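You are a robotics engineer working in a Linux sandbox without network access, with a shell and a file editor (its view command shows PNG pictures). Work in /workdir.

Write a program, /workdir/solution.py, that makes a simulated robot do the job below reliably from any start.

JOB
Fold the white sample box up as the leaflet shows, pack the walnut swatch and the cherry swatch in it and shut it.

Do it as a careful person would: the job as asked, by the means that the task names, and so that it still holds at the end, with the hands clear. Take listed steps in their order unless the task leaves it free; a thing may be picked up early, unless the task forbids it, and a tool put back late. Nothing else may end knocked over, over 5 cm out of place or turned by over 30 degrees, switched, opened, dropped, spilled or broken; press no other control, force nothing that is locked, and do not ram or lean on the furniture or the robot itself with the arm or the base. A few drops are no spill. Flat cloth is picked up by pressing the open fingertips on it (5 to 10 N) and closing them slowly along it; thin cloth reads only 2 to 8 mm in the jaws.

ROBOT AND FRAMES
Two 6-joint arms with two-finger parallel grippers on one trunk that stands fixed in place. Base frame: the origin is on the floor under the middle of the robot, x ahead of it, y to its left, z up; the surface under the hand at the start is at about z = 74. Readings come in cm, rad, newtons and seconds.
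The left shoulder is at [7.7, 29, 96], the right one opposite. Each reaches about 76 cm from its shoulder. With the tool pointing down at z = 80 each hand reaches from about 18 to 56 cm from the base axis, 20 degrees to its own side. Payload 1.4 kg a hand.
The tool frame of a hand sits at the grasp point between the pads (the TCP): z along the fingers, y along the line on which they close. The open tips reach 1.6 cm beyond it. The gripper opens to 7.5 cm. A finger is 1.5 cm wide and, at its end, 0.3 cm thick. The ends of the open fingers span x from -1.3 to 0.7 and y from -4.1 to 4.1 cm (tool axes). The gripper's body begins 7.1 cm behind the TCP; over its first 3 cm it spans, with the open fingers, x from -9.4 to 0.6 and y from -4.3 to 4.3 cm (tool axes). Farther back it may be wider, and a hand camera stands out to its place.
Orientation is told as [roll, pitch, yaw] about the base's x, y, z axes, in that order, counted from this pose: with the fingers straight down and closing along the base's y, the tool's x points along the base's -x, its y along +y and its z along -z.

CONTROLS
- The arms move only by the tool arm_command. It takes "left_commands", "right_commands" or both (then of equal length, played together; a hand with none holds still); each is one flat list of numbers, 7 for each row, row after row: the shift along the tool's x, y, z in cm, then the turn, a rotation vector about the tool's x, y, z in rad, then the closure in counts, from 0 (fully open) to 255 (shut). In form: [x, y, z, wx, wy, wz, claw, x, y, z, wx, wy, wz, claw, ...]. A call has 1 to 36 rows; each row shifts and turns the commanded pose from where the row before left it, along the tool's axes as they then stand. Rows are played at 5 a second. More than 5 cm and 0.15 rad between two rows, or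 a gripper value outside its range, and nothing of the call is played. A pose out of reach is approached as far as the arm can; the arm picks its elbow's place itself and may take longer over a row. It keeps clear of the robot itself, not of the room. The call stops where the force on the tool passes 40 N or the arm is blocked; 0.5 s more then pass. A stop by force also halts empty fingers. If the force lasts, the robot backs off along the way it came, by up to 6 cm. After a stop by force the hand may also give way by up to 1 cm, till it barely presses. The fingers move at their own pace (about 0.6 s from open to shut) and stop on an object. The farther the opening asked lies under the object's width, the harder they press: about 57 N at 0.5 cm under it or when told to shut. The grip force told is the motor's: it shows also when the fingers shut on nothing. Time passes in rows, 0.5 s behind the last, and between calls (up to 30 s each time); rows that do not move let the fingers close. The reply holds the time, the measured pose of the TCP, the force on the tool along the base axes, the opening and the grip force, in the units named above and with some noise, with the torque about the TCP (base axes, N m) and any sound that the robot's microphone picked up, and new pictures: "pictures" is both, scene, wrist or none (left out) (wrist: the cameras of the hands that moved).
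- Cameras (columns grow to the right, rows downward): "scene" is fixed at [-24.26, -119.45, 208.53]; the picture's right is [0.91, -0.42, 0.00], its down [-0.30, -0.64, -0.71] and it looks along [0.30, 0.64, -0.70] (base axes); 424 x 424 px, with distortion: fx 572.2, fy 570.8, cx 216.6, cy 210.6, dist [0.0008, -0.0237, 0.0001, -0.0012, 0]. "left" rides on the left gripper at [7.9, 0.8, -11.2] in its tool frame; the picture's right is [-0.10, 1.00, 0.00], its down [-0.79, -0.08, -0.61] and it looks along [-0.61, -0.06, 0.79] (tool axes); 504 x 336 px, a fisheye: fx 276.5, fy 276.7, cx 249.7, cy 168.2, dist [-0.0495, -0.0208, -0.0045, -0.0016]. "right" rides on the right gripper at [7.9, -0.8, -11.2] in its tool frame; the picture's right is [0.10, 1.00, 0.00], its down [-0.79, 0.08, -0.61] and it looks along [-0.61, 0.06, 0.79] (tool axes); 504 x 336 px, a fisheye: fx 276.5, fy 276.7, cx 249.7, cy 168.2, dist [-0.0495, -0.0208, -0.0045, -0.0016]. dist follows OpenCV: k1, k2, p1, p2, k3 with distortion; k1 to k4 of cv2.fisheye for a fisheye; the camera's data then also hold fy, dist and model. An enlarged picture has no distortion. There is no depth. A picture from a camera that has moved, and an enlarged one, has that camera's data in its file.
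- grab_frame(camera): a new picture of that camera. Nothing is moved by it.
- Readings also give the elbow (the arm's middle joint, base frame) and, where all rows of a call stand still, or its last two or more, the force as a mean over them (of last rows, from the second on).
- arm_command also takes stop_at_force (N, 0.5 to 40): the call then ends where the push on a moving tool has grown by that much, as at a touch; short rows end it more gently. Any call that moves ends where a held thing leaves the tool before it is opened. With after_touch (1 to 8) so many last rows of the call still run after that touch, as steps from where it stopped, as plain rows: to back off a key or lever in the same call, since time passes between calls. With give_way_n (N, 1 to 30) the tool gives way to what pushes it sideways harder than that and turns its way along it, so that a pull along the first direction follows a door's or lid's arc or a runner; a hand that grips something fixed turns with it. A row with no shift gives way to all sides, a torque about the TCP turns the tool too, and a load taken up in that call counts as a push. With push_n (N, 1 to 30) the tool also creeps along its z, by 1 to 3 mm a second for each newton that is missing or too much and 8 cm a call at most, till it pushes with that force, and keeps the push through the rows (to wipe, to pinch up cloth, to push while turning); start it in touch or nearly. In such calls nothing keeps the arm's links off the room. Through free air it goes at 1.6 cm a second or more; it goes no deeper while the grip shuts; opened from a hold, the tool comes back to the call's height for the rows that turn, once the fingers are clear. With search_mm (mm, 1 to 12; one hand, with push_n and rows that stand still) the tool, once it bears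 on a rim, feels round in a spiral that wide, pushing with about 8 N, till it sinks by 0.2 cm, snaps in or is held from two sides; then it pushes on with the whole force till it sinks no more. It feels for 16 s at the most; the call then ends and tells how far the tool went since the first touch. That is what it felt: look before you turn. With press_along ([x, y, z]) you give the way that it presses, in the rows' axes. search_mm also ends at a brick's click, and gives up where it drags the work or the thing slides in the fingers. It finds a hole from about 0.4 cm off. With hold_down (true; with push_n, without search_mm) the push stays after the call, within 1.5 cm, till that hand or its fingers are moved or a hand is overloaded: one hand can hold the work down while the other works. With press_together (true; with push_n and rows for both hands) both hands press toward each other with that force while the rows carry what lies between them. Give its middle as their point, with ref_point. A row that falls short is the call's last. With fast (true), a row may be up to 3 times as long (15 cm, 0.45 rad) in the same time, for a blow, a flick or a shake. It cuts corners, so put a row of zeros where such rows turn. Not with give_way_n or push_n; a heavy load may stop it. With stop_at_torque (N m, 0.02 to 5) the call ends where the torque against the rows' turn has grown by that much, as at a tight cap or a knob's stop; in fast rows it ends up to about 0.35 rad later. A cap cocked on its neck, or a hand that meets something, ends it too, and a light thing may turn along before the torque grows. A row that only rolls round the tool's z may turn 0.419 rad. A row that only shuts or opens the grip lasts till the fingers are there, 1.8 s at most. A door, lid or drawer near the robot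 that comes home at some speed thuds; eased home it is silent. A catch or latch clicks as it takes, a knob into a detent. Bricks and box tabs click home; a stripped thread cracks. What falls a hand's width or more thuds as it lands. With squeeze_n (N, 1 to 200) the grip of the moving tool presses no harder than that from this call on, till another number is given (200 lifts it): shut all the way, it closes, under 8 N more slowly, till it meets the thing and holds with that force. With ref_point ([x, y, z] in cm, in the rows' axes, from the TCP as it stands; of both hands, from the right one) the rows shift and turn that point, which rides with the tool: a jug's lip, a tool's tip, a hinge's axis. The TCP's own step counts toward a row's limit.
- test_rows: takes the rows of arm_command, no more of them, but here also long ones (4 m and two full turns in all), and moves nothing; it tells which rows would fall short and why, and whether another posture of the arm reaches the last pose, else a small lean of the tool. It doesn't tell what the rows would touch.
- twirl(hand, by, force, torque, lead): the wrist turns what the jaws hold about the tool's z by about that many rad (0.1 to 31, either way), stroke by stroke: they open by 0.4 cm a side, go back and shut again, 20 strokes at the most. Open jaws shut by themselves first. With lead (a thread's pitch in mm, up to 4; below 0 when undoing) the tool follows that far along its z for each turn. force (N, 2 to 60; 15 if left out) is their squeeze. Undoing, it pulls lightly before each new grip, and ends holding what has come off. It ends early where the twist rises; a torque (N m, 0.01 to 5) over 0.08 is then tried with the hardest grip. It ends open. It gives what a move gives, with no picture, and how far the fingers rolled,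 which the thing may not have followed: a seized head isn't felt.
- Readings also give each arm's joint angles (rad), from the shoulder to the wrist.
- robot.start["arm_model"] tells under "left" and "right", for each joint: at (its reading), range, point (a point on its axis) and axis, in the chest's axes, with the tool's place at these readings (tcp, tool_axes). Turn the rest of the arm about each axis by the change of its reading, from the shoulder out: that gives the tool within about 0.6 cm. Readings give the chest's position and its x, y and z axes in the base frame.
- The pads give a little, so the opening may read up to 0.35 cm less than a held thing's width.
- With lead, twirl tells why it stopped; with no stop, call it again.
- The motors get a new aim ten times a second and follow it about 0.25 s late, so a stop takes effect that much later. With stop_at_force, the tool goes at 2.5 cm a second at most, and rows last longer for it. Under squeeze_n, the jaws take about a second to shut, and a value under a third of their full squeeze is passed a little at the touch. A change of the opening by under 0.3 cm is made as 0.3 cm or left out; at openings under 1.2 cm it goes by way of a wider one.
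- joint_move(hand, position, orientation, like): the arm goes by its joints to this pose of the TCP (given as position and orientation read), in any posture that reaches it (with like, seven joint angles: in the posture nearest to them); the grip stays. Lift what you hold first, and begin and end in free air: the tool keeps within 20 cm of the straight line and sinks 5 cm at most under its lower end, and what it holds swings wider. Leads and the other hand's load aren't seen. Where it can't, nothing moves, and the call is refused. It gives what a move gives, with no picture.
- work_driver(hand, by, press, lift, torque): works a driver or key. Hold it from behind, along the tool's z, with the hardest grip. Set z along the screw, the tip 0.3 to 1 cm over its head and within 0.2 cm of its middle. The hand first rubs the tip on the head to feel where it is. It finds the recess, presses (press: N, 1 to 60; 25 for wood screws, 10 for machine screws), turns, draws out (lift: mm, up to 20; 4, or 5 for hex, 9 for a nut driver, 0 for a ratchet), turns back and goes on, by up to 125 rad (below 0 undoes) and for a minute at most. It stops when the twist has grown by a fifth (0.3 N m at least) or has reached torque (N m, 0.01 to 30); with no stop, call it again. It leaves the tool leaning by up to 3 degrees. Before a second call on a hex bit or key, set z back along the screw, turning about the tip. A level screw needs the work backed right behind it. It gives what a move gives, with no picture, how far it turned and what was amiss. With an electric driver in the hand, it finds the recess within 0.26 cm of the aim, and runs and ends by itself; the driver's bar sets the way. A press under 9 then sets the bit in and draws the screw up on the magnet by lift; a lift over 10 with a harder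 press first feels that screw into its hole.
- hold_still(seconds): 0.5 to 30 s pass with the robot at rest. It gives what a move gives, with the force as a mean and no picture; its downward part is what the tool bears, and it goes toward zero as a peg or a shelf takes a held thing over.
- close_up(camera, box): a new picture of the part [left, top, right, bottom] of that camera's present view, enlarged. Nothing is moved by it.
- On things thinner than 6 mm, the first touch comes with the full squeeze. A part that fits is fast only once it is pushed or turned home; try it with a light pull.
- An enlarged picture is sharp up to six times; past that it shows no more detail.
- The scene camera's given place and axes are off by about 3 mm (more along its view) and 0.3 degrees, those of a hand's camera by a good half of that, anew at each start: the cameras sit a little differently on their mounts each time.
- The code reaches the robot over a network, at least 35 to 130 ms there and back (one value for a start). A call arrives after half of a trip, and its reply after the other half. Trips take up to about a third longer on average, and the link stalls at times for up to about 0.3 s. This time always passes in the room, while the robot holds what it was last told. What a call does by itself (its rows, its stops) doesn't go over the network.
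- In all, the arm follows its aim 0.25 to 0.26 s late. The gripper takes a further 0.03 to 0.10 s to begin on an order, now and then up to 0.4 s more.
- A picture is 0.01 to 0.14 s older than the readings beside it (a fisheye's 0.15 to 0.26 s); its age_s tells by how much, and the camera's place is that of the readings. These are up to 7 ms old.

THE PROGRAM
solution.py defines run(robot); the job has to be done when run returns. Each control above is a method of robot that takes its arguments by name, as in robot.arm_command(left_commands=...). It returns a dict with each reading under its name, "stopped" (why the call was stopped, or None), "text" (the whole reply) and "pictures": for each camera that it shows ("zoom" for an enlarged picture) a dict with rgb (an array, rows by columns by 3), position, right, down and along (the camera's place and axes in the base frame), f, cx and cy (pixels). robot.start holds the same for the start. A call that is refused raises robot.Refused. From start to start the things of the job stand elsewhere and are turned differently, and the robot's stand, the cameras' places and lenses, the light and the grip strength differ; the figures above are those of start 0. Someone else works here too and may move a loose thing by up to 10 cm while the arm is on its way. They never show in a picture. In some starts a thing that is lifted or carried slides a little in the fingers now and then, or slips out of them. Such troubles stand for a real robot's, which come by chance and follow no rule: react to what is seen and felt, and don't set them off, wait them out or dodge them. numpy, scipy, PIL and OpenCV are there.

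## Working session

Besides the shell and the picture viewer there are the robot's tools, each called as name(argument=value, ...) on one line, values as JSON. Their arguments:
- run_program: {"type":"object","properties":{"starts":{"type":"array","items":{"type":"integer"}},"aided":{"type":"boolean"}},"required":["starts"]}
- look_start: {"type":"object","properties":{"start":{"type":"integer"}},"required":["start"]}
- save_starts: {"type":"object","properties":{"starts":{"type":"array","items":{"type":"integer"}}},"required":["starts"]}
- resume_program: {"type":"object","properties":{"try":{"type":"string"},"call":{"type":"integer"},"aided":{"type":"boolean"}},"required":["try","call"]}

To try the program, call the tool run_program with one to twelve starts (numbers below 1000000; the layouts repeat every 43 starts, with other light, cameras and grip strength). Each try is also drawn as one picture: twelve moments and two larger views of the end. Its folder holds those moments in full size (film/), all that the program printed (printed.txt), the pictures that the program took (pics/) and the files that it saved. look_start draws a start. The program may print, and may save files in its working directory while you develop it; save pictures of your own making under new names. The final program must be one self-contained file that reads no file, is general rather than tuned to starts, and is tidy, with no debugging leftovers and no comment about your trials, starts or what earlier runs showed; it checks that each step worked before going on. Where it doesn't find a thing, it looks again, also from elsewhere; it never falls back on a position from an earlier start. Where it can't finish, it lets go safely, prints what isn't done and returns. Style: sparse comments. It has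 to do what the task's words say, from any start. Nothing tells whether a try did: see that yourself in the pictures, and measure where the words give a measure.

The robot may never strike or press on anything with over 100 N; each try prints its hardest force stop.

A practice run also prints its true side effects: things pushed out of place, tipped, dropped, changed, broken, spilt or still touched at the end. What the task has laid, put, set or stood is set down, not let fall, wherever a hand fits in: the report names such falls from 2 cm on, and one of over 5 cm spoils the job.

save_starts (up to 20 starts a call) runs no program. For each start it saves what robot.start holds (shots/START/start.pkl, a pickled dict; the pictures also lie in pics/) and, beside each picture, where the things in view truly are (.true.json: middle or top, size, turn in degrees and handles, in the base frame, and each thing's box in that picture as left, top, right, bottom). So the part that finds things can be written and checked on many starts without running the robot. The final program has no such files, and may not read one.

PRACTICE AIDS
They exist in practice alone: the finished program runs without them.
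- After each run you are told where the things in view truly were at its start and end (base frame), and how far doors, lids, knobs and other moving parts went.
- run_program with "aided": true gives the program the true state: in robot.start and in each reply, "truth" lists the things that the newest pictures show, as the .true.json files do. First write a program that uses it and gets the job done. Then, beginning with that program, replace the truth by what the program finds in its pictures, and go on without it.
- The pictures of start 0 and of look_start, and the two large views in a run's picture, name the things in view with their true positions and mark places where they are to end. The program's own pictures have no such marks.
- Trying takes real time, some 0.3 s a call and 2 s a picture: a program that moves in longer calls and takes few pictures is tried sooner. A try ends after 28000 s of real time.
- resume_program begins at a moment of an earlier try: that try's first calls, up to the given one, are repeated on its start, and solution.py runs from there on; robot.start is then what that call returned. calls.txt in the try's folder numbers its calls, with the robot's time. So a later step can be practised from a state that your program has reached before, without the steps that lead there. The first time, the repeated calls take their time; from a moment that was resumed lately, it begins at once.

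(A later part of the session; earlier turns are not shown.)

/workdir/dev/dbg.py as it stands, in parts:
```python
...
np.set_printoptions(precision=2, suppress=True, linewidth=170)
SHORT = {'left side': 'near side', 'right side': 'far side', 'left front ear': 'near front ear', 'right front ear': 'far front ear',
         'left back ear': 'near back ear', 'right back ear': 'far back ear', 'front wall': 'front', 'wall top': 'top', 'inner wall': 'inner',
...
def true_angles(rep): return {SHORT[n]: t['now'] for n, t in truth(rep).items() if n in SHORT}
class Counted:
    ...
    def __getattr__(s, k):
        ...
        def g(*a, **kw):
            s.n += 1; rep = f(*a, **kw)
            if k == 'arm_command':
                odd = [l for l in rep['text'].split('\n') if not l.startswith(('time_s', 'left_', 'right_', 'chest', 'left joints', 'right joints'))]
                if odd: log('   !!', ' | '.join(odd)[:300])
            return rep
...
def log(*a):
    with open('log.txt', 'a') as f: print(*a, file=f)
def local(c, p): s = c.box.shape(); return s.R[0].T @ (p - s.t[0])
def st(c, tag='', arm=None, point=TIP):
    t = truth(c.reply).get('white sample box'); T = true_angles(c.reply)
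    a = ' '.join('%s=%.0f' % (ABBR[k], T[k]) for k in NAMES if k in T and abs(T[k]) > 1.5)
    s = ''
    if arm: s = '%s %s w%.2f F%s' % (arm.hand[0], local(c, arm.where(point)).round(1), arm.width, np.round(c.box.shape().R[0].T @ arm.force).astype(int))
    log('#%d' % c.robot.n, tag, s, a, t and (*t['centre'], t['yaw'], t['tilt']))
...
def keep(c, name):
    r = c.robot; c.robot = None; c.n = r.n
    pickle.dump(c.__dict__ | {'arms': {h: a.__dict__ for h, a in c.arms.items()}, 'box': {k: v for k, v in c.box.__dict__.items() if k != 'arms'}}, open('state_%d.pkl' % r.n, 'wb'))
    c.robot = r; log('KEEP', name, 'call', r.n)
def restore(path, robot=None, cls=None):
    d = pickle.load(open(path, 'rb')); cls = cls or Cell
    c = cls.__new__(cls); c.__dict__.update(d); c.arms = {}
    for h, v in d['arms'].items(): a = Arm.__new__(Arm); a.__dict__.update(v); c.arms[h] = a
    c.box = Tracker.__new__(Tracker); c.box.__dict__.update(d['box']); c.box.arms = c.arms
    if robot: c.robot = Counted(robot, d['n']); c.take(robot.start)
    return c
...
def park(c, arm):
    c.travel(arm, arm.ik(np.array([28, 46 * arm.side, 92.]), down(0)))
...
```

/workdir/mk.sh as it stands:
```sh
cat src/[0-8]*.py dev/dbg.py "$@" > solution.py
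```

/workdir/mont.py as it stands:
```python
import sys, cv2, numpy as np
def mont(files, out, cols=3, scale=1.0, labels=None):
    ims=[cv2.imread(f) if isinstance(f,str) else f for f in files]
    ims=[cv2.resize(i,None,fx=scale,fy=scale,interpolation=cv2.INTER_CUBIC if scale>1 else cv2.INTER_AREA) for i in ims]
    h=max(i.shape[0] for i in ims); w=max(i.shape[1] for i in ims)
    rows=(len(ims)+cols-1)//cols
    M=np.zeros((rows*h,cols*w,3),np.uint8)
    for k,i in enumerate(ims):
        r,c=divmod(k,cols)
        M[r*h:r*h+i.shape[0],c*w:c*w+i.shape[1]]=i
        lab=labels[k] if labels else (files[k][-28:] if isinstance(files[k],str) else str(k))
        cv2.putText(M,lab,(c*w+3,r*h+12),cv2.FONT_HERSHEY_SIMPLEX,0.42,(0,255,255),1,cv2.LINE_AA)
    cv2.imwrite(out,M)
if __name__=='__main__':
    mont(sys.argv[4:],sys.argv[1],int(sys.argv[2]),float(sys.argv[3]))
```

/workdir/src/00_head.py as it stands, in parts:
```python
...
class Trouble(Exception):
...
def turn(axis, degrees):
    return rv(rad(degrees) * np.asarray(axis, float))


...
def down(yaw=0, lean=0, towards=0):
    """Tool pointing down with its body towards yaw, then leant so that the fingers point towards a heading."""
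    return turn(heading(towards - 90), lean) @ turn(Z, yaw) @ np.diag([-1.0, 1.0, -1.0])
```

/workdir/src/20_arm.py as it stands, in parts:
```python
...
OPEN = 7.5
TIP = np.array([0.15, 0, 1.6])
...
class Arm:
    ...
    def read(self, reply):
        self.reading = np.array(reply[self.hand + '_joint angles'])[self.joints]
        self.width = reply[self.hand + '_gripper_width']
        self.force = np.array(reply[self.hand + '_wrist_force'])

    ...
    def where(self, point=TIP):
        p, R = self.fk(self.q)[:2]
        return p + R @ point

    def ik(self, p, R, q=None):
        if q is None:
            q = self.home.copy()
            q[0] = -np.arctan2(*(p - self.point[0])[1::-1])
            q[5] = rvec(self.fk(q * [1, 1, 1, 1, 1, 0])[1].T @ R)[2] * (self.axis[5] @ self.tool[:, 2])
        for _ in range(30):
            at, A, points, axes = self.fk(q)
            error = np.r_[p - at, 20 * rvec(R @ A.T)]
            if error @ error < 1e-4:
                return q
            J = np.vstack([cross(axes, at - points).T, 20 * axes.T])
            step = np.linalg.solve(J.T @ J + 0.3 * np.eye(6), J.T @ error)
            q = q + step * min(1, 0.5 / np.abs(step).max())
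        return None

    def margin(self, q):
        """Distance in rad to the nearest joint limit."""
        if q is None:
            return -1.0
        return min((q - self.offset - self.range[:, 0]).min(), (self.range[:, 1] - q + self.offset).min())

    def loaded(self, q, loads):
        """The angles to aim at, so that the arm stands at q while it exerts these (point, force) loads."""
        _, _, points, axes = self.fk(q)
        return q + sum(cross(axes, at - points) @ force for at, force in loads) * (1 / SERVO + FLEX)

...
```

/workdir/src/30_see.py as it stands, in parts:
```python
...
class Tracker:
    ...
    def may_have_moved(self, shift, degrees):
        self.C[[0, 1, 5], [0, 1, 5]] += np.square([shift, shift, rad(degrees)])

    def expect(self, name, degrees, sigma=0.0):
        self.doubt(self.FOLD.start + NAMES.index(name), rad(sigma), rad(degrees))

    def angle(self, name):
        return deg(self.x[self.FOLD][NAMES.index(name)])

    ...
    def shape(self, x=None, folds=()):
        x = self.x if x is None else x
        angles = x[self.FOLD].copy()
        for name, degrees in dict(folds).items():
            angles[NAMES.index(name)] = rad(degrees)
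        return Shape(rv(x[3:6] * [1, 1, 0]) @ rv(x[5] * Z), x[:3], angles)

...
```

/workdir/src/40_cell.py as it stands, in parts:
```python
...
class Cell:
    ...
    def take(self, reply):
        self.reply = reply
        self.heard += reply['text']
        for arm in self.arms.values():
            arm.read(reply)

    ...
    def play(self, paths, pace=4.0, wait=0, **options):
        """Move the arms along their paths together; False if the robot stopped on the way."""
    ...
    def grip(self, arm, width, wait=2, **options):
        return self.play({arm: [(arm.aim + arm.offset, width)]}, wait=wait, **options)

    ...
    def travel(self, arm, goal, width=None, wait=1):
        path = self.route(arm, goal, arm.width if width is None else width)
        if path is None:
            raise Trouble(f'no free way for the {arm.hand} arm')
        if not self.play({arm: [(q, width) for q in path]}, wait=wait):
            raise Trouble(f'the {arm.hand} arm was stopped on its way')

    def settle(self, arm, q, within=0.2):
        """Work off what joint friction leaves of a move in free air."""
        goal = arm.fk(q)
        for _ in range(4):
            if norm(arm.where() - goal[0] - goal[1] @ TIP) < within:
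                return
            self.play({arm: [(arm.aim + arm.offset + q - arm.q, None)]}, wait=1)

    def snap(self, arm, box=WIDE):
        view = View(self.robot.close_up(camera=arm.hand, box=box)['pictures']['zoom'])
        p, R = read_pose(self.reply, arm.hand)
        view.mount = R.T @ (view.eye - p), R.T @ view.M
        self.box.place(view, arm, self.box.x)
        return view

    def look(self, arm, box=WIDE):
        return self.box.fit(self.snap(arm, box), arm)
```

```bash
cd /workdir && python3 - <<'E'
s=open('src/20_arm.py').read()
s=s.replace("""            if error @ error < 1e-4:
                return q
""","""            if error @ error < 1e-4:
                return (q + np.pi) % (2 * np.pi) - np.pi
""")
open('src/20_arm.py','w').write(s)
E
cat > dev/e11.py <<'E'
def reach(arm, steps, q=None):
    """steps: (tool point, world point, R, loads, width)"""
    path = []
    for point, at, R, loads, width in steps:
        q = arm.ik(at - R @ point, R, q)
        if q is None: raise Trouble('no ik')
        aim = arm.loaded(q, loads) if loads else q
        if arm.margin(aim) < 0.02: log('margin', arm.margin(aim), aim)
        path.append((aim, width))
    return path
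def fold(c, arm, name, along, L, body, S=14, P=18):
    i = NAMES.index(name)
    def frame():
        sh = c.box.shape(); Rp, tp = sh.R[PARENT[i]], sh.t[PARENT[i]]
        X = Rp @ (CREASE[i] * np.abs(WAY[i]) + along * np.abs(HINGE[i])) + tp
        d, h = Rp @ WAY[i], Rp @ HINGE[i]
        b = Rp @ np.abs(HINGE[i]) * body
        return X, d, h, down(deg(np.arctan2(b[1], b[0])))
    X, d, h, R0 = frame(); s = np.sign(-d @ R0[:, 1])
    A = lambda w: TIP + [0, s * w / 2, 0]
    B = lambda w: TIP - [0, s * w / 2, 0]
    roll = lambda a: turn(h, a) @ R0
    a = OPEN - L - 0.7
    q = reach(arm, [(A(OPEN), X - a * d + 2.5 * Z, roll(-2.5), 0, OPEN)])[0][0]
    c.travel(arm, q, OPEN, wait=2); log('look', c.look(arm))
    X, d, h, R0 = frame()
    q = reach(arm, [(A(OPEN), X - a * d + 1.2 * Z, roll(-2.5), 0, OPEN)], q)[0][0]
    c.play({arm: [(q, OPEN)]}, wait=1); c.settle(arm, q); st(c, 'over', arm, A(OPEN))
    at = X - a * d + CARD * Z
    c.play({arm: reach(arm, [(A(OPEN), at, roll(-2.5), 0, OPEN), (A(OPEN), at, roll(-2.5), [(at, -P * Z), (at + OPEN * d, -3 * Z)], OPEN)], q)}, pace=1.5, wait=1)
    st(c, 'down', arm, A(OPEN)); st(c, '   B', arm, B(OPEN))
    at = arm.where(A(OPEN))
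    c.grip(arm, 0, squeeze_n=S); st(c, 'shut', arm, A(arm.width)); st(c, '   B', arm, B(arm.width))
    c.snap(arm, [150, 60, 350, 260])
    w0 = arm.width
    steps = []
    for phi in (5, 15, 25, 35):
        th = rad(phi) + np.arcsin((w0 - L) * np.sin(rad(phi)) / L); w = np.hypot(w0 - L + L * np.cos(th), L * np.sin(th))
        steps.append((A(w), at, roll(phi), [(at, -(P + 5) * Z), (at + w * d, 5 * Z)], 0))
    for stp in steps:
        c.play({arm: reach(arm, [stp], q)}, pace=2.5); st(c, 'roll', arm, A(arm.width))
    c.snap(arm, [150, 60, 350, 260])
    c.play({arm: reach(arm, [(A(OPEN), at, roll(35), [(at, -P * Z)], OPEN), (A(OPEN), at, roll(0), [(at, -P * Z)], OPEN)], q)}, pace=2.5, wait=1)
    st(c, 'open', arm, A(OPEN))
    c.grip(arm, 0, squeeze_n=S); st(c, 'shut', arm, A(arm.width))
    for phi in (10, 20, 30, 30, 25, 25):
        w = arm.width
        c.play({arm: reach(arm, [(A(w), at, roll(phi), [(at, -(P + 5) * Z), (at + w * d, 5 * Z)], 0)], q)}, pace=2.5, wait=1); st(c, 'roll %d' % phi, arm, A(arm.width))
    c.snap(arm, [150, 60, 350, 260])
    c.play({arm: reach(arm, [(A(OPEN), at, roll(25), [(at, -P * Z)], OPEN), (A(OPEN), at, roll(0), [(at, -P * Z)], OPEN), (A(OPEN), at + 7 * Z, roll(0), 0, OPEN)], q)}, pace=2.5, wait=1)
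    st(c, 'open', arm, A(OPEN))
def run(robot):
    c = restore('/workdir/runs/016_start11/state_12.pkl', robot)
    park(c, c.arms['right'])
    fold(c, c.arms['left'], 'near side', 0, 4.72, -1)
    c.take(c.robot.hold_still(seconds=20)); st(c, 'later')
    keep(c, 'side')
E
sh mk.sh dev/e11.py
```

```text
(no output)
```

resume_program(try="016_start11", call=12, aided=true)

```text
start 11: the program ran to its end; ended at 87 s after 24 calls; force stops 0; side effects: none; picture: runs/017_start11/film.png
truly, at the start (base frame, cm): white sample box middle [41.9, 12.7, 74.1], turned -3.0 degrees; walnut swatch middle [37.3, -25.7, 74.8], turned -38.0 degrees; white sample box inside top [41.9, 12.9, 74.3], turned -3.0 degrees; cherry swatch middle [58.8, -20.7, 74.8], turned 63.0 degrees; white sample box left side middle [29.9, 13.2, 74.1], turned to 0.0 degrees (shut 90.0, open 0.0); white sample box left front ear middle [29.5, 2.5, 74.1], turned to -0.0 degrees (shut 90.0, open 0.0); white sample box left back ear middle [30.4, 23.7, 74.1], turned to 0.0 degrees (shut 90.0, open 0.0); white sample box front wall middle [41.5, 2.2, 74.1], turned to -0.0 degrees (shut 90.0, open 0.0); white sample box back wall middle [42.4, 23.2, 74.1], turned to -0.0 degrees (shut 90.0, open 0.0); white sample box wall top middle [41.3, -0.5, 74.1], turned to -0.0 degrees (shut 90.0, open 0.0); white sample box inner wall middle [41.2, -3.2, 74.1], turned to 0.0 degrees (shut 90.0, open 0.0); white sample box left lid wing middle [31.9, 34.0, 74.1], turned to 0.0 degrees (shut 90.0, open 0.0); white sample box right side middle [53.9, 12.1, 74.1], turned to 0.0 degrees (shut 90.0, open 0.0); white sample box lid middle [42.8, 33.2, 74.1], turned to 0.0 degrees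 (shut 90.0, open 0.0); white sample box right front ear middle [53.4, 1.4, 74.1], turned to -0.0 degrees (shut 90.0, open 0.0); white sample box right back ear middle [54.4, 22.6, 74.1], turned to 0.0 degrees (shut 90.0, open 0.0)
truly, at the end (base frame, cm): white sample box middle [40.3, 12.2, 74.1], turned -4.0 degrees; walnut swatch middle [37.3, -25.7, 74.8], turned -38.0 degrees; white sample box inside top [40.3, 12.4, 74.3], turned -4.0 degrees; cherry swatch middle [58.8, -20.7, 74.8], turned 63.0 degrees; white sample box left side middle [28.3, 13.1, 74.4], turned to 6.3 degrees (shut 90.0, open 0.0); white sample box left front ear middle [27.5, 2.4, 74.4], turned to 0.0 degrees (shut 90.0, open 0.0); white sample box left back ear middle [29.0, 23.5, 74.4], turned to 0.1 degrees (shut 90.0, open 0.0); white sample box front wall middle [39.5, 1.7, 74.2], turned to 0.0 degrees (shut 90.0, open 0.0); white sample box back wall middle [41.0, 22.7, 74.2], turned to 0.1 degrees (shut 90.0, open 0.0); white sample box wall top middle [39.3, -0.9, 74.2], turned to -0.0 degrees (shut 90.0, open 0.0); white sample box inner wall middle [39.1, -3.6, 74.2], turned to -0.0 degrees (shut 90.0, open 0.0); white sample box left lid wing middle [30.7, 33.8, 74.2], turned to 0.0 degrees (shut 90.0, open 0.0); white sample box right side middle [52.2, 11.4, 74.2], turned to 0.0 degrees (shut 90.0, open 0.0); white sample box lid middle [41.7, 32.7, 74.2], turned to -0.1 degrees (shut 90.0, open 0.0); white sample box right front ear middle [51.5, 0.7, 74.2], turned to 0.1 degrees (shut 90.0, open 0.0); white sample box right back ear middle [52.9, 21.8, 74.2], turned to 0.1 degrees (shut 90.0, open 0.0)
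truly, parts that move: white sample box left side turns from 90 (shut) to 0 (open) degrees: 0 at the start, 0 to 10.8 on the way, 6.3 at the end; white sample box left front ear turns from 90 (shut) to 0 (open) degrees: -0 at the start, -0 to -0 on the way, 0 at the end; white sample box left back ear turns from 90 (shut) to 0 (open) degrees: 0 at the start, 0 to 0.1 on the way, 0.1 at the end; white sample box front wall turns from 90 (shut) to 0 (open) degrees: -0 at the start, -0 to 0.1 on the way, 0 at the end; white sample box back wall turns from 90 (shut) to 0 (open) degrees: -0 at the start, -0 to 0.1 on the way, 0.1 at the end; white sample box wall top turns from 90 (shut) to 0 (open) degrees: -0 at the start, -0 to -0 on the way, -0 at the end; white sample box inner wall turns from 90 (shut) to 0 (open) degrees: 0 at the start, 0 to 0 on the way, -0 at the end; white sample box left lid wing turns from 90 (shut) to 0 (open) degrees: 0 at the start, 0 to 0 on the way, 0 at the end
```

```bash
cd /workdir && cat runs/017_start11/log.txt; python3 mont.py view/a.png 3 1 $(ls runs/017_start11/pics/*zoom.png | tail -3)
```

```text
look 0.9813953488372092
#17 over l [-7.7  0.1  1.1] w7.50 F[-1 -1  1]  (41.9, 12.7, 74.1, -3.0, 0)
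#18 down l [-7.8 -0.1  0.3] w7.50 F[-1  1 20]  (41.9, 12.7, 74.1, -3.0, 0)
#18    B l [-15.3  -0.1   0. ] w7.50 F[-1  1 20]  (41.9, 12.7, 74.1, -3.0, 0)
#19 shut l [-8.  -0.1  0.2] w6.51 F[ 0  0 20]  (41.8, 12.7, 74.1, -3.0, 0)
#19    B l [-14.5  -0.1  -0.1] w6.51 F[ 0  0 20]  (41.8, 12.7, 74.1, -3.0, 0)
#21 roll l [-8.1  0.   0.2] w6.46 F[-1  0 18] NS=11 (41.8, 12.7, 74.1, -3.0, 0)
#22 roll l [-8.2  0.1  0.3] w5.62 F[ 1 -1 18] NS=4 (41.7, 12.6, 74.1, -3.0, 0)
#23 roll l [-8.7 -0.1  0.3] w3.60 F[ 0  1 16] NS=4 (41.4, 12.5, 74.1, -3.0, 0)
#24 roll l [-9.  -0.1  0.4] w1.49 F[ 1  0 13] NS=4 (41.2, 12.5, 74.1, -3.0, 0)
#26 open l [-9.  -0.3  0.2] w7.47 F[-1 -3 22] NS=4 (41.1, 12.4, 74.1, -3.0, 0)
#27 shut l [-9.1 -0.3  0.2] w6.16 F[ 0 -1 20] NS=4 (41.0, 12.4, 74.1, -3.0, 0)
#28 roll 10 l [-9.6 -0.4  0.3] w3.31 F[ 2  0 16] NS=6 (40.6, 12.3, 74.1, -4.0, 0)
#29 roll 20 l [-9.9 -0.3  0.3] w1.26 F[-1  0 16] NS=6 (40.4, 12.3, 74.1, -4.0, 0)
#30 roll 30 l [-10.   -0.2   0.3] w0.00 F[-4  1 14] NS=6 (40.2, 12.2, 74.1, -4.0, 0)
#31 roll 30 l [-10.   -0.2   0.3] w0.00 F[-5 -1 15] NS=6 (40.2, 12.2, 74.1, -4.0, 0)
#32 roll 25 l [-9.9 -0.2  0.3] w0.00 F[ 0 -1 17] NS=6 (40.2, 12.2, 74.1, -4.0, 0)
#33 roll 25 l [-9.9 -0.2  0.3] w0.00 F[ 0 -2 17] NS=6 (40.2, 12.2, 74.1, -4.0, 0)
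#35 open l [-8.2  0.   6.7] w7.50 F[0 0 0] NS=6 (40.3, 12.2, 74.1, -4.0, 0)
#36 later  NS=6 (40.3, 12.2, 74.1, -4.0, 0)
KEEP side call 36
```

View /workdir/view/a.png

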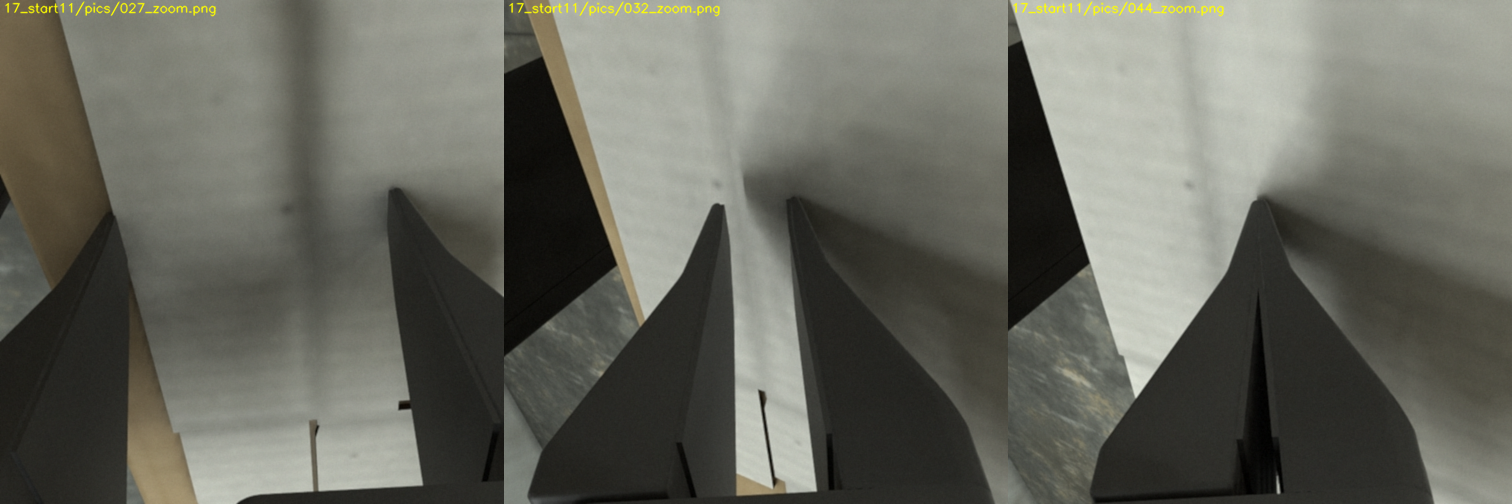

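```bash
cd /workdir && python3 - <<'E'
s=open('dev/e11.py').read()
i=s.index("    c.snap(arm, [150, 60, 350, 260])\n    w0"); j=s.index("def run")
s=s[:i]+'''    w0 = arm.width
    for cyc in range(2):
        at = arm.where(A(arm.width))
        for phi in (2, 6, 10, 14, 18, 22, 26, 30, 35):
            w = arm.width
            c.play({arm: reach(arm, [(A(w), at, roll(phi), [(at, -(P + 5) * Z), (at + w * d, 5 * Z)], 0)], q)}, pace=2.5)
            R = arm.fk(arm.q)[1]
            st(c, 'roll %.0f g%.0f Bz %.2f' % (deg(np.arcsin(-s * R[2, 1])), c.reply[arm.hand + '_grip_force'], local(c, arm.where(B(arm.width)))[2]), arm, A(arm.width))
            if arm.width < w0 - 1.5 and cyc == 0: break
        c.play({arm: reach(arm, [(A(OPEN), at + Z, roll(phi), 0, OPEN), (A(OPEN), X - a * d + Z, roll(-2.5), 0, OPEN)], q)}, pace=2.5, wait=1)
        st(c, 'open', arm, A(OPEN))
        if cyc: break
        c.box.may_have_moved(1, 2); c.box.expect(name, true_angles(c.reply)[name], 2); c.look(arm); X, d, h, R0 = frame()
        at = X - a * d + CARD * Z
        c.play({arm: reach(arm, [(A(OPEN), at + Z, roll(-2.5), 0, OPEN), (A(OPEN), at, roll(-2.5), 0, OPEN), (A(OPEN), at, roll(-2.5), [(at, -P * Z), (at + OPEN * d, -3 * Z)], OPEN)], q)}, pace=1.5, wait=1)
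        c.grip(arm, 0, squeeze_n=S); st(c, 'shut', arm, A(arm.width))
def run(robot):
    c = restore('/workdir/runs/016_start11/state_12.pkl', robot)
    park(c, c.arms['right'])
    fold(c, c.arms['left'], 'near side', 0, 4.72, -1, 24, 27)
    keep(c, 'side')
'''
open('dev/e11.py','w').write(s)
E
sh mk.sh dev/e11.py
```

```text
(no output)
```

resume_program(try="016_start11", call=12, aided=true)

```text
start 11: the program ran to its end; ended at 72 s after 25 calls; force stops 0; side effects: none; picture: runs/018_start11/film.png
truly, at the start (base frame, cm): white sample box middle [41.9, 12.7, 74.1], turned -3.0 degrees; walnut swatch middle [37.3, -25.7, 74.8], turned -38.0 degrees; white sample box inside top [41.9, 12.9, 74.3], turned -3.0 degrees; cherry swatch middle [58.8, -20.7, 74.8], turned 63.0 degrees; white sample box left side middle [29.9, 13.2, 74.1], turned to 0.0 degrees (shut 90.0, open 0.0); white sample box left front ear middle [29.5, 2.5, 74.1], turned to -0.0 degrees (shut 90.0, open 0.0); white sample box left back ear middle [30.4, 23.7, 74.1], turned to 0.0 degrees (shut 90.0, open 0.0); white sample box front wall middle [41.5, 2.2, 74.1], turned to -0.0 degrees (shut 90.0, open 0.0); white sample box back wall middle [42.4, 23.2, 74.1], turned to -0.0 degrees (shut 90.0, open 0.0); white sample box wall top middle [41.3, -0.5, 74.1], turned to -0.0 degrees (shut 90.0, open 0.0); white sample box inner wall middle [41.2, -3.2, 74.1], turned to 0.0 degrees (shut 90.0, open 0.0); white sample box left lid wing middle [31.9, 34.0, 74.1], turned to 0.0 degrees (shut 90.0, open 0.0); white sample box right side middle [53.9, 12.1, 74.1], turned to 0.0 degrees (shut 90.0, open 0.0); white sample box lid middle [42.8, 33.2, 74.1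], turned to 0.0 degrees (shut 90.0, open 0.0); white sample box right front ear middle [53.4, 1.4, 74.1], turned to -0.0 degrees (shut 90.0, open 0.0); white sample box right back ear middle [54.4, 22.6, 74.1], turned to 0.0 degrees (shut 90.0, open 0.0)
truly, at the end (base frame, cm): white sample box middle [42.8, 12.9, 74.1], turned -1.0 degrees; walnut swatch middle [37.3, -25.7, 74.8], turned -38.0 degrees; white sample box inside top [42.8, 13.0, 74.3], turned -1.0 degrees; cherry swatch middle [58.8, -20.7, 74.8], turned 63.0 degrees; white sample box left side middle [30.9, 13.1, 74.8], turned to 15.5 degrees (shut 90.0, open 0.0); white sample box left back ear middle [31.1, 23.6, 74.8], turned to 0.1 degrees (shut 90.0, open 0.0); white sample box left front ear middle [30.6, 2.4, 74.8], turned to -0.0 degrees (shut 90.0, open 0.0); white sample box front wall middle [42.6, 2.3, 74.2], turned to 0.5 degrees (shut 90.0, open 0.0); white sample box back wall middle [43.0, 23.4, 74.1], turned to -0.0 degrees (shut 90.0, open 0.0); white sample box wall top middle [42.5, -0.3, 74.2], turned to -0.1 degrees (shut 90.0, open 0.0); white sample box inner wall middle [42.4, -3.0, 74.2], turned to -0.0 degrees (shut 90.0, open 0.0); white sample box left lid wing middle [32.3, 34.0, 74.2], turned to 0.1 degrees (shut 90.0, open 0.0); white sample box lid middle [43.3, 33.4, 74.1], turned to 0.0 degrees (shut 90.0, open 0.0); white sample box right side middle [54.8, 12.6, 74.2], turned to 0.1 degrees (shut 90.0, open 0.0); white sample box right back ear middle [55.0, 23.1, 74.2], turned to 0.2 degrees (shut 90.0, open 0.0); white sample box right front ear middle [54.6, 1.9, 74.2], turned to 0.2 degrees (shut 90.0, open 0.0)
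truly, parts that move: white sample box left side turns from 90 (shut) to 0 (open) degrees: 0 at the start, 0 to 40.8 on the way, 15.5 at the end; white sample box left front ear turns from 90 (shut) to 0 (open) degrees: -0 at the start, -0 to -0 on the way, -0 at the end; white sample box left back ear turns from 90 (shut) to 0 (open) degrees: 0 at the start, 0 to 0.1 on the way, 0.1 at the end; white sample box front wall turns from 90 (shut) to 0 (open) degrees: -0 at the start, -0 to 0.6 on the way, 0.5 at the end; white sample box back wall turns from 90 (shut) to 0 (open) degrees: -0 at the start, -0 to 0.2 on the way, -0 at the end; white sample box wall top turns from 90 (shut) to 0 (open) degrees: -0 at the start, -0.1 to -0 on the way, -0.1 at the end; white sample box inner wall turns from 90 (shut) to 0 (open) degrees: 0 at the start, 0 to 0 on the way, -0 at the end; white sample box left lid wing turns from 90 (shut) to 0 (open) degrees: 0 at the start, 0 to 0.1 on the way, 0.1 at the end
```

```bash
cd /workdir && cat $(ls -d runs/* | tail -1)/log.txt | sed 's/, 74.1//'
```

```text
look 0.9861111111111112
#17 over l [-7.6 -0.   1.2] w7.50 F[0 0 1]  (41.9, 12.7, -3.0, 0)
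#18 down l [-8.1  0.1 -0. ] w7.50 F[ 0  1 27]  (41.9, 12.7, -3.0, 0)
#18    B l [-15.6   0.   -0.2] w7.50 F[ 0  1 27]  (41.9, 12.7, -3.0, 0)
#19 shut l [-8.2 -0.   0. ] w6.46 F[ 0  0 28]  (41.8, 12.7, -3.0, 0)
#19    B l [-14.7  -0.   -0.2] w6.46 F[ 0  0 28]  (41.8, 12.7, -3.0, 0)
#20 roll 1 g22 Bz 0.29 l [-8.1  0.   0.2] w6.43 F[ 0 -1 26] NS=5 (41.8, 12.7, -3.0, 0)
#21 roll 5 g20 Bz 0.74 l [-8.1 -0.   0.2] w6.42 F[-1  0 26] NS=10 (41.8, 12.7, -3.0, 0)
#22 roll 11 g7 Bz 1.19 l [-8.9  0.1  0.2] w5.58 F[ 1  0 26] NS=16 (41.9, 12.7, -2.0, 0)
#23 roll 14 g0 Bz 1.13 l [-9.2 -0.2  0.3] w3.55 F[ 4  1 23]  (42.0, 12.6, -2.0, 0)
#24 open l [-7.7  0.1  0.6] w7.49 F[ 1 -1 -1]  (41.9, 12.7, -2.0, 0)
#27 shut l [-8.3  0.  -0. ] w6.50 F[ 2  0 28]  (41.8, 12.7, -3.0, 0)
#28 roll 1 g20 Bz 0.23 l [-8.2  0.1  0.1] w6.48 F[-1  0 27] NS=6 (41.8, 12.7, -3.0, 0)
#29 roll 5 g21 Bz 0.60 l [-8.2  0.1  0.1] w6.45 F[-2  0 28] NS=11 (41.8, 12.7, -3.0, 0)
#30 roll 9 g13 Bz 1.26 l [-8.6  0.1  0.3] w6.00 F[ 0 -1 29] NS=17 (41.8, 12.7, -3.0, 0)
#31 roll 16 g5 Bz 1.50 l [-10.    0.1   0.3] w4.50 F[ 1 -1 28] NS=19 (42.0, 12.6, -2.0, 0)
#32 roll 21 g20 Bz 1.96 l [-9.9  0.   0.4] w4.37 F[-2 -1 28] NS=24 (42.0, 12.6, -2.0, 0)
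#33 roll 25 g22 Bz 2.30 l [-10.1   0.    0.5] w4.21 F[-2  1 28] NS=28 (42.0, 12.6, -2.0, 0)
#34 roll 29 g22 Bz 2.55 l [-10.1   0.1   0.5] w4.21 F[-3  0 28] NS=32 (42.0, 12.6, -2.0, 0)
#35 roll 34 g22 Bz 2.93 l [-10.1   0.2   0.6] w4.21 F[-1 -1 27] NS=36 (42.0, 12.6, -2.0, 0)
#36 roll 38 g23 Bz 3.25 l [-10.1   0.2   0.7] w4.21 F[-4  0 28] NS=41 (42.0, 12.6, -2.0, 0)
#37 open l [-7.6  0.1  0.7] w7.50 F[ 2 -1 -1] NS=16 (42.8, 12.9, -1.0, 0)
KEEP side call 37
```

```bash
cd /workdir && python3 - <<'E'
s=open('dev/e11.py').read()
i=s.index("def fold")
open('dev/x0.py','w').write(s[:i])
E
cat > dev/x1.py <<'E'
def fold(c, arm, name, along, L, body, P=28, final=115, roll_max=35):
    i = NAMES.index(name)
    def frame():
        sh = c.box.shape(); Rp, tp = sh.R[PARENT[i]], sh.t[PARENT[i]]
        X = Rp @ (CREASE[i] * np.abs(WAY[i]) + along * np.abs(HINGE[i]) + CARD / 2 * Z) + tp
        d, h = Rp @ WAY[i], Rp @ HINGE[i]
        b = Rp @ np.abs(HINGE[i]) * body
        return X, d, h, down(deg(np.arctan2(b[1], b[0])))
    X, d, h, R0 = frame(); s = np.sign(-d @ R0[:, 1])
    A = lambda w: TIP + [0, s * w / 2, 0]
    B = lambda w: TIP - [0, s * w / 2, 0]
    roll = lambda a: turn(h, a) @ R0
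    def show(tag):
        R = arm.fk(arm.q)[1]; M = np.array(c.reply[arm.hand + '_moment']) @ h
        st(c, '%s roll %.0f g%.0f M%.2f' % (tag, deg(np.arcsin(-s * R[2, 1])), c.reply[arm.hand + '_grip_force'], M), arm, A(arm.width))
    a = min(2.3, OPEN - L - 0.6)
    q = reach(arm, [(A(OPEN), X - a * d + 2.5 * Z, roll(-2.5), 0, OPEN)])[0][0]
    c.travel(arm, q, OPEN, wait=2); log('look', c.look(arm))
    for cycle in range(5):
        th0 = c.box.angle(name)
        X, d, h, R0 = frame()
        at = X - a * d + CARD / 2 * Z
        q = reach(arm, [(A(OPEN), at + 0.9 * Z, roll(-2.5), 0, OPEN)], q)[0][0]
        c.play({arm: [(q, OPEN)]}, wait=1); c.settle(arm, q)
        c.play({arm: reach(arm, [(A(OPEN), at, roll(-2.5), 0, OPEN), (A(OPEN), at, roll(-2.5), [(at, -P * Z), (at + OPEN * d, -2 * Z)], OPEN)], q)}, pace=1.5)
        show('down')
        if th0 > 55: break
        c.grip(arm, 0, wait=1, squeeze_n=12); show('shut')
        w0 = arm.width + 0.1; at = arm.where(A(w0)); at[2] = X[2] + CARD / 2
        a0 = w0 - L * np.cos(rad(th0)); X0 = at + a0 * d; hgt = L * np.sin(rad(th0))
        steps = []
        for phi in np.linspace(0, roll_max, 8):
            ak = a0 - 0.3 - 0.5 * phi / roll_max
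            psi = np.arcsin(min(0.95, (hgt + ak * np.sin(rad(phi))) / L)); w = ak * np.cos(rad(phi)) + L * np.cos(psi)
            atk = X0 - ak * d
            steps.append((A(w), atk, roll(phi), [(atk, -(P + 5) * Z), (atk + w * d, 5 * Z)], w - 0.1))
        c.play({arm: reach(arm, steps, q)}, pace=3, squeeze_n=35); show('up'); top = true_angles(c.reply)[name]
        c.play({arm: reach(arm, [(A(OPEN), atk, roll(phi - 5), [(atk, -10 * Z)], OPEN), (A(OPEN), atk - 0.3 * d, roll(15), [(atk, -5 * Z)], OPEN), (A(OPEN), X - a * d + 1.5 * Z, roll(-2.5), 0, OPEN)], q)}, pace=3, wait=1)
        show('open')
        c.box.may_have_moved(0.5, 1); c.box.expect(name, true_angles(c.reply)[name], 3); sh = c.look(arm); log('  seen %.2f %.1f' % (sh, c.box.angle(name)), c.box.x[:2])
    at = X - 0.2 * d + CARD / 2 * Z
    w0 = a + L * np.cos(rad(th0))
    steps = [(A(w), X - ak * d + CARD / 2 * Z, roll(0), [(at, -P * Z)], w) for w, ak in ((w0, a), (a, a))]
    c.play({arm: reach(arm, steps, q)}, pace=1, wait=1, squeeze_n=35); show('wall')
    for ang in (100, final):
        steps = [(A(a), X - a * d + CARD / 2 * Z, roll(ang - 90), [(X - a * d, -P * Z)], a * np.cos(rad(ang - 90)) - 0.3)]
        c.play({arm: reach(arm, steps, q)}, pace=2, wait=1); show('over')
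    c.snap(arm)
    at = X - a * d
    c.play({arm: reach(arm, [(A(5), at, roll(15), [(at, -8 * Z)], 5), (A(5), at + Z, roll(0), 0, 5), (A(5), at + 7 * Z, roll(0), 0, 5)], q)}, pace=2.5, wait=1)
    show('end')
    c.box.may_have_moved(0.5, 1); c.box.expect(name, true_angles(c.reply)[name], 3); sh = c.look(arm); log('  seen %.2f %.1f' % (sh, c.box.angle(name)), c.box.x[:2])
E
cat > dev/e12.py <<'E'
def run(robot):
    c = restore('/workdir/runs/016_start11/state_12.pkl', robot)
    park(c, c.arms['right'])
    fold(c, c.arms['left'], 'near side', 0, 4.72, -1)
    c.take(c.robot.hold_still(seconds=20)); st(c, 'later')
    keep(c, 'side')
E
sh mk.sh dev/x0.py dev/x1.py dev/e12.py; echo 'cat $(ls -d runs/* | tail -1)/log.txt | sed "s/, 74.1//"' > lg.sh
```

```text
(no output)
```

resume_program(try="016_start11", call=12, aided=true)

```text
start 11: the program ran to its end; ended at 133 s after 48 calls; force stops 4, the hardest at 40 N; side effects: none; picture: runs/019_start11/film.png
truly, at the start (base frame, cm): white sample box middle [41.9, 12.7, 74.1], turned -3.0 degrees; walnut swatch middle [37.3, -25.7, 74.8], turned -38.0 degrees; white sample box inside top [41.9, 12.9, 74.3], turned -3.0 degrees; cherry swatch middle [58.8, -20.7, 74.8], turned 63.0 degrees; white sample box left side middle [29.9, 13.2, 74.1], turned to 0.0 degrees (shut 90.0, open 0.0); white sample box left front ear middle [29.5, 2.5, 74.1], turned to -0.0 degrees (shut 90.0, open 0.0); white sample box left back ear middle [30.4, 23.7, 74.1], turned to 0.0 degrees (shut 90.0, open 0.0); white sample box front wall middle [41.5, 2.2, 74.1], turned to -0.0 degrees (shut 90.0, open 0.0); white sample box back wall middle [42.4, 23.2, 74.1], turned to -0.0 degrees (shut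 90.0, open 0.0); white sample box wall top middle [41.3, -0.5, 74.1], turned to -0.0 degrees (shut 90.0, open 0.0); white sample box inner wall middle [41.2, -3.2, 74.1], turned to 0.0 degrees (shut 90.0, open 0.0); white sample box left lid wing middle [31.9, 34.0, 74.1], turned to 0.0 degrees (shut 90.0, open 0.0); white sample box right side middle [53.9, 12.1, 74.1], turned to 0.0 degrees (shut 90.0, open 0.0); white sample box lid middle [42.8, 33.2, 74.1], turned to 0.0 degrees (shut 90.0, open 0.0); white sample box right front ear middle [53.4, 1.4, 74.1], turned to -0.0 degrees (shut 90.0, open 0.0); white sample box right back ear middle [54.4, 22.6, 74.1], turned to 0.0 degrees (shut 90.0, open 0.0)
truly, at the end (base frame, cm): white sample box middle [43.1, 12.8, 74.1], turned -2.0 degrees; walnut swatch middle [37.3, -25.7, 74.8], turned -38.0 degrees; white sample box inside top [43.1, 13.0, 74.3], turned -2.0 degrees; cherry swatch middle [58.8, -20.7, 74.8], turned 63.0 degrees; white sample box left side middle [31.2, 13.2, 74.9], turned to 17.4 degrees (shut 90.0, open 0.0); white sample box left front ear middle [30.9, 2.5, 74.9], turned to 0.6 degrees (shut 90.0, open 0.0); white sample box left back ear middle [31.6, 23.7, 74.9], turned to 0.3 degrees (shut 90.0, open 0.0); white sample box front wall middle [42.8, 2.3, 74.2], turned to 0.8 degrees (shut 90.0, open 0.0); white sample box back wall middle [43.4, 23.3, 74.2], turned to 0.1 degrees (shut 90.0, open 0.0); white sample box wall top middle [42.7, -0.4, 74.2], turned to 0.0 degrees (shut 90.0, open 0.0); white sample box inner wall middle [42.6, -3.0, 74.3], turned to -0.0 degrees (shut 90.0, open 0.0); white sample box left lid wing middle [32.8, 34.0, 74.2], turned to 0.1 degrees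 (shut 90.0, open 0.0); white sample box right side middle [55.1, 12.4, 74.2], turned to 0.2 degrees (shut 90.0, open 0.0); white sample box lid middle [43.8, 33.3, 74.2], turned to -0.1 degrees (shut 90.0, open 0.0); white sample box right front ear middle [54.8, 1.7, 74.2], turned to 0.6 degrees (shut 90.0, open 0.0); white sample box right back ear middle [55.4, 22.9, 74.2], turned to 0.0 degrees (shut 90.0, open 0.0)
truly, parts that move: white sample box left side turns from 90 (shut) to 0 (open) degrees: 0 at the start, 0 to 42.4 on the way, 17.4 at the end; white sample box left front ear turns from 90 (shut) to 0 (open) degrees: -0 at the start, -0 to 1 on the way, 0.6 at the end; white sample box left back ear turns from 90 (shut) to 0 (open) degrees: 0 at the start, 0 to 0.4 on the way, 0.3 at the end; white sample box front wall turns from 90 (shut) to 0 (open) degrees: -0 at the start, -0 to 0.8 on the way, 0.8 at the end; white sample box back wall turns from 90 (shut) to 0 (open) degrees: -0 at the start, -0 to 0.3 on the way, 0.1 at the end; white sample box wall top turns from 90 (shut) to 0 (open) degrees: -0 at the start, -0 to -0 on the way, 0 at the end; white sample box inner wall turns from 90 (shut) to 0 (open) degrees: 0 at the start, 0 to 0 on the way, -0 at the end; white sample box left lid wing turns from 90 (shut) to 0 (open) degrees: 0 at the start, 0 to 0.1 on the way, 0.1 at the end
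```

```bash
cd /workdir && sh lg.sh
```

```text
look 0.9818181818181818
#18 down roll -1 g0 M-1.11 l [-8.2  0.   0. ] w7.50 F[ 0 -1 28]  (41.9, 12.7, -3.0, 0)
#19 shut roll -2 g8 M-0.99 l [-8.3  0.  -0. ] w6.46 F[ 0  0 27]  (41.9, 12.7, -3.0, 0)
#20 up roll 33 g0 M-0.55 l [-8.4 -0.   0.4] w5.41 F[ 0  0 29]  (42.0, 12.6, -3.0, 0)
#21 open roll -2 g0 M0.04 l [-7.6  0.2  1.4] w7.50 F[0 0 0]  (42.0, 12.6, -3.0, 0)
  seen 0.99 0.1 [41.66 12.03]
#25 down roll -1 g0 M-1.11 l [-8.  -0.  -0.1] w7.50 F[ 0  0 28]  (42.0, 12.6, -3.0, 0)
#26 shut roll -2 g9 M-0.99 l [-8.1 -0.1 -0. ] w6.59 F[-1  1 27]  (41.9, 12.6, -2.0, 0)
   !! stops so far: 1, the hardest at 40 N | stopped in row 4 (left hand): the force on the tool passed its limit at 40 N (the readings are from after the stop); the commanded pose is now the measured one
#27 up roll 5 g0 M-0.05 l [-8.3  0.2  0.3] w6.16 F[1 0 2]  (42.1, 12.7, -2.0, 0)
   !! stops so far: 1, the hardest at 40 N
#28 open roll -1 g0 M-0.02 l [-7.7 -0.2  0.9] w7.50 F[ 0  2 -1]  (42.0, 12.6, -2.0, 0)
  seen 0.97 -0.2 [41.71 11.92]
   !! stops so far: 1, the hardest at 40 N
   !! stops so far: 1, the hardest at 40 N
   !! stops so far: 1, the hardest at 40 N
#32 down roll -2 g0 M-1.23 l [-7.9 -0.5 -0.1] w7.50 F[ 0  1 30]  (42.0, 12.6, -2.0, 0)
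   !! stops so far: 2, the hardest at 40 N | stopped in row 1 (left hand): the force on the tool passed its limit at 40 N (the readings are from after the stop); the commanded pose is now the measured one
#33 shut roll -4 g0 M0.21 l [-7.5 -0.2  0.4] w6.74 F[1 1 6]  (42.5, 12.8, 74.2, -3.0, 0)
   !! stops so far: 2, the hardest at 40 N
#34 up roll 34 g0 M-0.72 l [-8.1 -0.3  0.4] w5.58 F[ 2  1 33] NS=9 (42.5, 12.8, -3.0, 0)
   !! stops so far: 2, the hardest at 40 N
#35 open roll 1 g0 M0.01 l [-8.5  0.   0.3] w7.50 F[ 0  1 -1] NS=9 (42.5, 12.8, -3.0, 0)
  seen 0.98 9.7 [42.12 12.08]
   !! stops so far: 2, the hardest at 40 N
   !! stops so far: 2, the hardest at 40 N
   !! stops so far: 2, the hardest at 40 N
   !! stops so far: 2, the hardest at 40 N
   !! stops so far: 2, the hardest at 40 N
#41 down roll -1 g0 M-1.32 l [-8.1 -0.5 -0.1] w7.50 F[ 0  1 33] NS=9 (42.5, 12.8, -3.0, 0)
   !! stops so far: 2, the hardest at 40 N
#42 shut roll -1 g11 M-1.18 l [-8.2 -0.4 -0.1] w6.51 F[ 0  2 32] NS=9 (42.4, 12.8, -3.0, 0)
   !! stops so far: 3, the hardest at 40 N | stopped in row 5 (left hand): the force on the tool passed its limit at 40 N (the readings are from after the stop); the commanded pose is now the measured one
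#43 up roll 7 g0 M0.01 l [-8.3  0.1  0.4] w6.19 F[1 0 0] NS=11 (42.7, 12.8, -2.0, 0)
   !! stops so far: 3, the hardest at 40 N
#44 open roll -0 g0 M0.05 l [-8.  -0.3  0.5] w7.50 F[ 1 -1 -1] NS=11 (42.7, 12.8, -2.0, 0)
  seen 0.97 10.8 [42.3  12.07]
   !! stops so far: 3, the hardest at 40 N
   !! stops so far: 3, the hardest at 40 N
   !! stops so far: 3, the hardest at 40 N
   !! stops so far: 3, the hardest at 40 N
#49 down roll -1 g0 M-1.29 l [-7.7 -0.6 -0.1] w7.50 F[ 0  1 32] NS=11 (42.7, 12.8, -2.0, 0)
   !! stops so far: 4, the hardest at 40 N | stopped in row 1 (left hand): the force on the tool passed its limit at 40 N (the readings are from after the stop); the commanded pose is now the measured one
#50 shut roll -3 g0 M-0.05 l [-7.6 -0.3  0.3] w7.18 F[0 2 1] NS=12 (42.8, 12.9, -2.0, 0)
   !! stops so far: 4, the hardest at 40 N
#51 up roll 34 g0 M-0.64 l [-8.2 -0.3  0.5] w5.49 F[ 1  1 32] NS=12 (42.6, 12.8, -2.0, 0)
   !! stops so far: 4, the hardest at 40 N
#52 open roll 0 g0 M0.03 l [-8.3  0.   0.4] w7.49 F[ 0  0 -1] NS=12 (42.6, 12.8, -2.0, 0)
  seen 0.98 12.0 [42.28 12.1 ]
   !! stops so far: 4, the hardest at 40 N
#54 wall roll 6 g32 M-0.62 l [-9.7 -0.2  0. ] w4.32 F[-5 -1 34] NS=17 (43.0, 12.8, -2.0, 0)
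   !! stops so far: 4, the hardest at 40 N
#55 over roll 17 g32 M-0.75 l [-9.7 -0.2  0.1] w4.32 F[-3 -2 33] NS=27 (43.0, 12.8, -2.0, 0)
   !! stops so far: 4, the hardest at 40 N
#56 over roll 32 g32 M-0.55 l [-9.7 -0.1  0.5] w4.30 F[-2  1 33] NS=42 (43.0, 12.8, -2.0, 0)
   !! stops so far: 4, the hardest at 40 N
#58 end roll 3 g0 M0.01 l [-8.3  0.1  5.8] w5.02 F[ 0  1 -1] NS=17 (43.1, 12.8, -2.0, 0)
  seen 0.99 17.9 [42.9  12.43]
#60 later  NS=17 (43.1, 12.8, -2.0, 0)
KEEP side call 60
```

```bash
cd /workdir && sed -i "s/'chest', 'left joints', 'right joints'))\]/'chest', 'left joints', 'right joints', 'stops so far'))]/" dev/dbg.py
cat > dev/e13.py <<'E'
def run(robot):
    c = restore('/workdir/runs/016_start11/state_12.pkl', robot)
    park(c, c.arms['right']); arm = c.arms['left']
    S = c.box.shape(); R = down(-90)
    for name, at in (('table', S.at('base', 19, 8, 0)), ('card', S.at('base', 0, 0, 0.3))):
        q = reach(arm, [(TIP, at + 2 * Z, R, 0, OPEN)])[0][0]
        c.travel(arm, q, OPEN)
        L = [(at, -20 * Z)]
        c.play({arm: reach(arm, [(TIP, at, R, 0, OPEN), (TIP, at, R, L, OPEN)], q)}, pace=1.5); st(c, name, arm)
        for s in (4, 6, 8, 11, 14, 18, 22):
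            c.grip(arm, 0, wait=1, squeeze_n=s); st(c, 'squeeze %d g%.1f' % (s, c.reply['left_grip_force']), arm)
            if arm.width < 6: break
        c.play({arm: reach(arm, [(TIP, at + Z, R, 0, OPEN), (TIP, at, R, 0, OPEN), (TIP, at, R, [(at, -15 * Z)], OPEN)], q)}, pace=1.5, squeeze_n=200)
        for f in (4, 7, 10, 13, 16, 19):
            c.play({arm: reach(arm, [(TIP, at, R, [(at, -15 * Z + f * U * (-1 if name == 'card' else 0) - f * V * (name == 'table'))], OPEN)], q)}, pace=1.5); st(c, 'drag %d' % f, arm)
        at = arm.where()
        c.play({arm: reach(arm, [(TIP, at, R, [(at, -8 * Z)], OPEN), (TIP, at + 3 * Z, R, 0, OPEN)], q)}, pace=2)
E
sh mk.sh dev/x0.py dev/e13.py
```

```text
(no output)
```

resume_program(try="016_start11", call=12, aided=true)

```text
start 11: the program crashed; ended at 29 s after 1 calls; force stops 0; side effects: none; picture: runs/020_start11/film.png
truly, at the start (base frame, cm): white sample box middle [41.9, 12.7, 74.1], turned -3.0 degrees; walnut swatch middle [37.3, -25.7, 74.8], turned -38.0 degrees; white sample box inside top [41.9, 12.9, 74.3], turned -3.0 degrees; cherry swatch middle [58.8, -20.7, 74.8], turned 63.0 degrees; white sample box left side middle [29.9, 13.2, 74.1], turned to 0.0 degrees (shut 90.0, open 0.0); white sample box left front ear middle [29.5, 2.5, 74.1], turned to -0.0 degrees (shut 90.0, open 0.0); white sample box left back ear middle [30.4, 23.7, 74.1], turned to 0.0 degrees (shut 90.0, open 0.0); white sample box front wall middle [41.5, 2.2, 74.1], turned to -0.0 degrees (shut 90.0, open 0.0); white sample box back wall middle [42.4, 23.2, 74.1], turned to -0.0 degrees (shut 90.0, open 0.0); white sample box wall top middle [41.3, -0.5, 74.1], turned to -0.0 degrees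 (shut 90.0, open 0.0); white sample box inner wall middle [41.2, -3.2, 74.1], turned to 0.0 degrees (shut 90.0, open 0.0); white sample box left lid wing middle [31.9, 34.0, 74.1], turned to 0.0 degrees (shut 90.0, open 0.0); white sample box right side middle [53.9, 12.1, 74.1], turned to 0.0 degrees (shut 90.0, open 0.0); white sample box lid middle [42.8, 33.2, 74.1], turned to 0.0 degrees (shut 90.0, open 0.0); white sample box right front ear middle [53.4, 1.4, 74.1], turned to -0.0 degrees (shut 90.0, open 0.0); white sample box right back ear middle [54.4, 22.6, 74.1], turned to 0.0 degrees (shut 90.0, open 0.0)
truly, at the end (base frame, cm): white sample box middle [41.9, 12.7, 74.1], turned -3.0 degrees; walnut swatch middle [37.3, -25.7, 74.8], turned -38.0 degrees; white sample box inside top [41.9, 12.9, 74.3], turned -3.0 degrees; cherry swatch middle [58.8, -20.7, 74.8], turned 63.0 degrees; white sample box left lid wing middle [31.9, 34.0, 74.1], turned to 0.0 degrees (shut 90.0, open 0.0); white sample box lid flap middle [43.3, 42.7, 74.1], turned to 0.0 degrees (shut 90.0, open 0.0); white sample box lid middle [42.8, 33.2, 74.1], turned to 0.0 degrees (shut 90.0, open 0.0); white sample box left back ear middle [30.4, 23.7, 74.1], turned to 0.0 degrees (shut 90.0, open 0.0); white sample box back wall middle [42.4, 23.2, 74.1], turned to -0.0 degrees (shut 90.0, open 0.0); white sample box right lid wing middle [53.9, 33.0, 74.1], turned to 0.0 degrees (shut 90.0, open 0.0); white sample box left side middle [29.9, 13.2, 74.1], turned to 0.0 degrees (shut 90.0, open 0.0); white sample box right back ear middle [54.4, 22.6, 74.1], turned to 0.0 degrees (shut 90.0, open 0.0)
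truly, parts that move: white sample box left side turns from 90 (shut) to 0 (open) degrees: 0 at the start, 0 to 0 on the way, 0 at the end; white sample box left front ear turns from 90 (shut) to 0 (open) degrees: -0 at the start, -0 to -0 on the way, -0 at the end; white sample box left back ear turns from 90 (shut) to 0 (open) degrees: 0 at the start, 0 to 0 on the way, 0 at the end; white sample box front wall turns from 90 (shut) to 0 (open) degrees: -0 at the start, -0 to -0 on the way, -0 at the end; white sample box back wall turns from 90 (shut) to 0 (open) degrees: -0 at the start, -0 to -0 on the way, -0 at the end; white sample box wall top turns from 90 (shut) to 0 (open) degrees: -0 at the start, -0 to -0 on the way, -0 at the end; white sample box inner wall turns from 90 (shut) to 0 (open) degrees: 0 at the start, 0 to 0 on the way, 0 at the end; white sample box left lid wing turns from 90 (shut) to 0 (open) degrees: 0 at the start, 0 to 0 on the way, 0 at the end
Traceback (most recent call last):
  File "solution.py", line 705, in run
    q = reach(arm, [(TIP, at + 2 * Z, R, 0, OPEN)])[0][0]
        ~~~~~^^^^^^^^^^^^^^^^^^^^^^^^^^^^^^^^^^^^^^
  File "solution.py", line 695, in reach
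    if q is None: raise Trouble('no ik')
                  ^^^^^^^^^^^^^^^^^^^^^^
<run_path>.Trouble: no ik
```

```bash
cd /workdir && sh lg.sh
```

```text
cat: runs/020_start11/log.txt: No such file or directory
```

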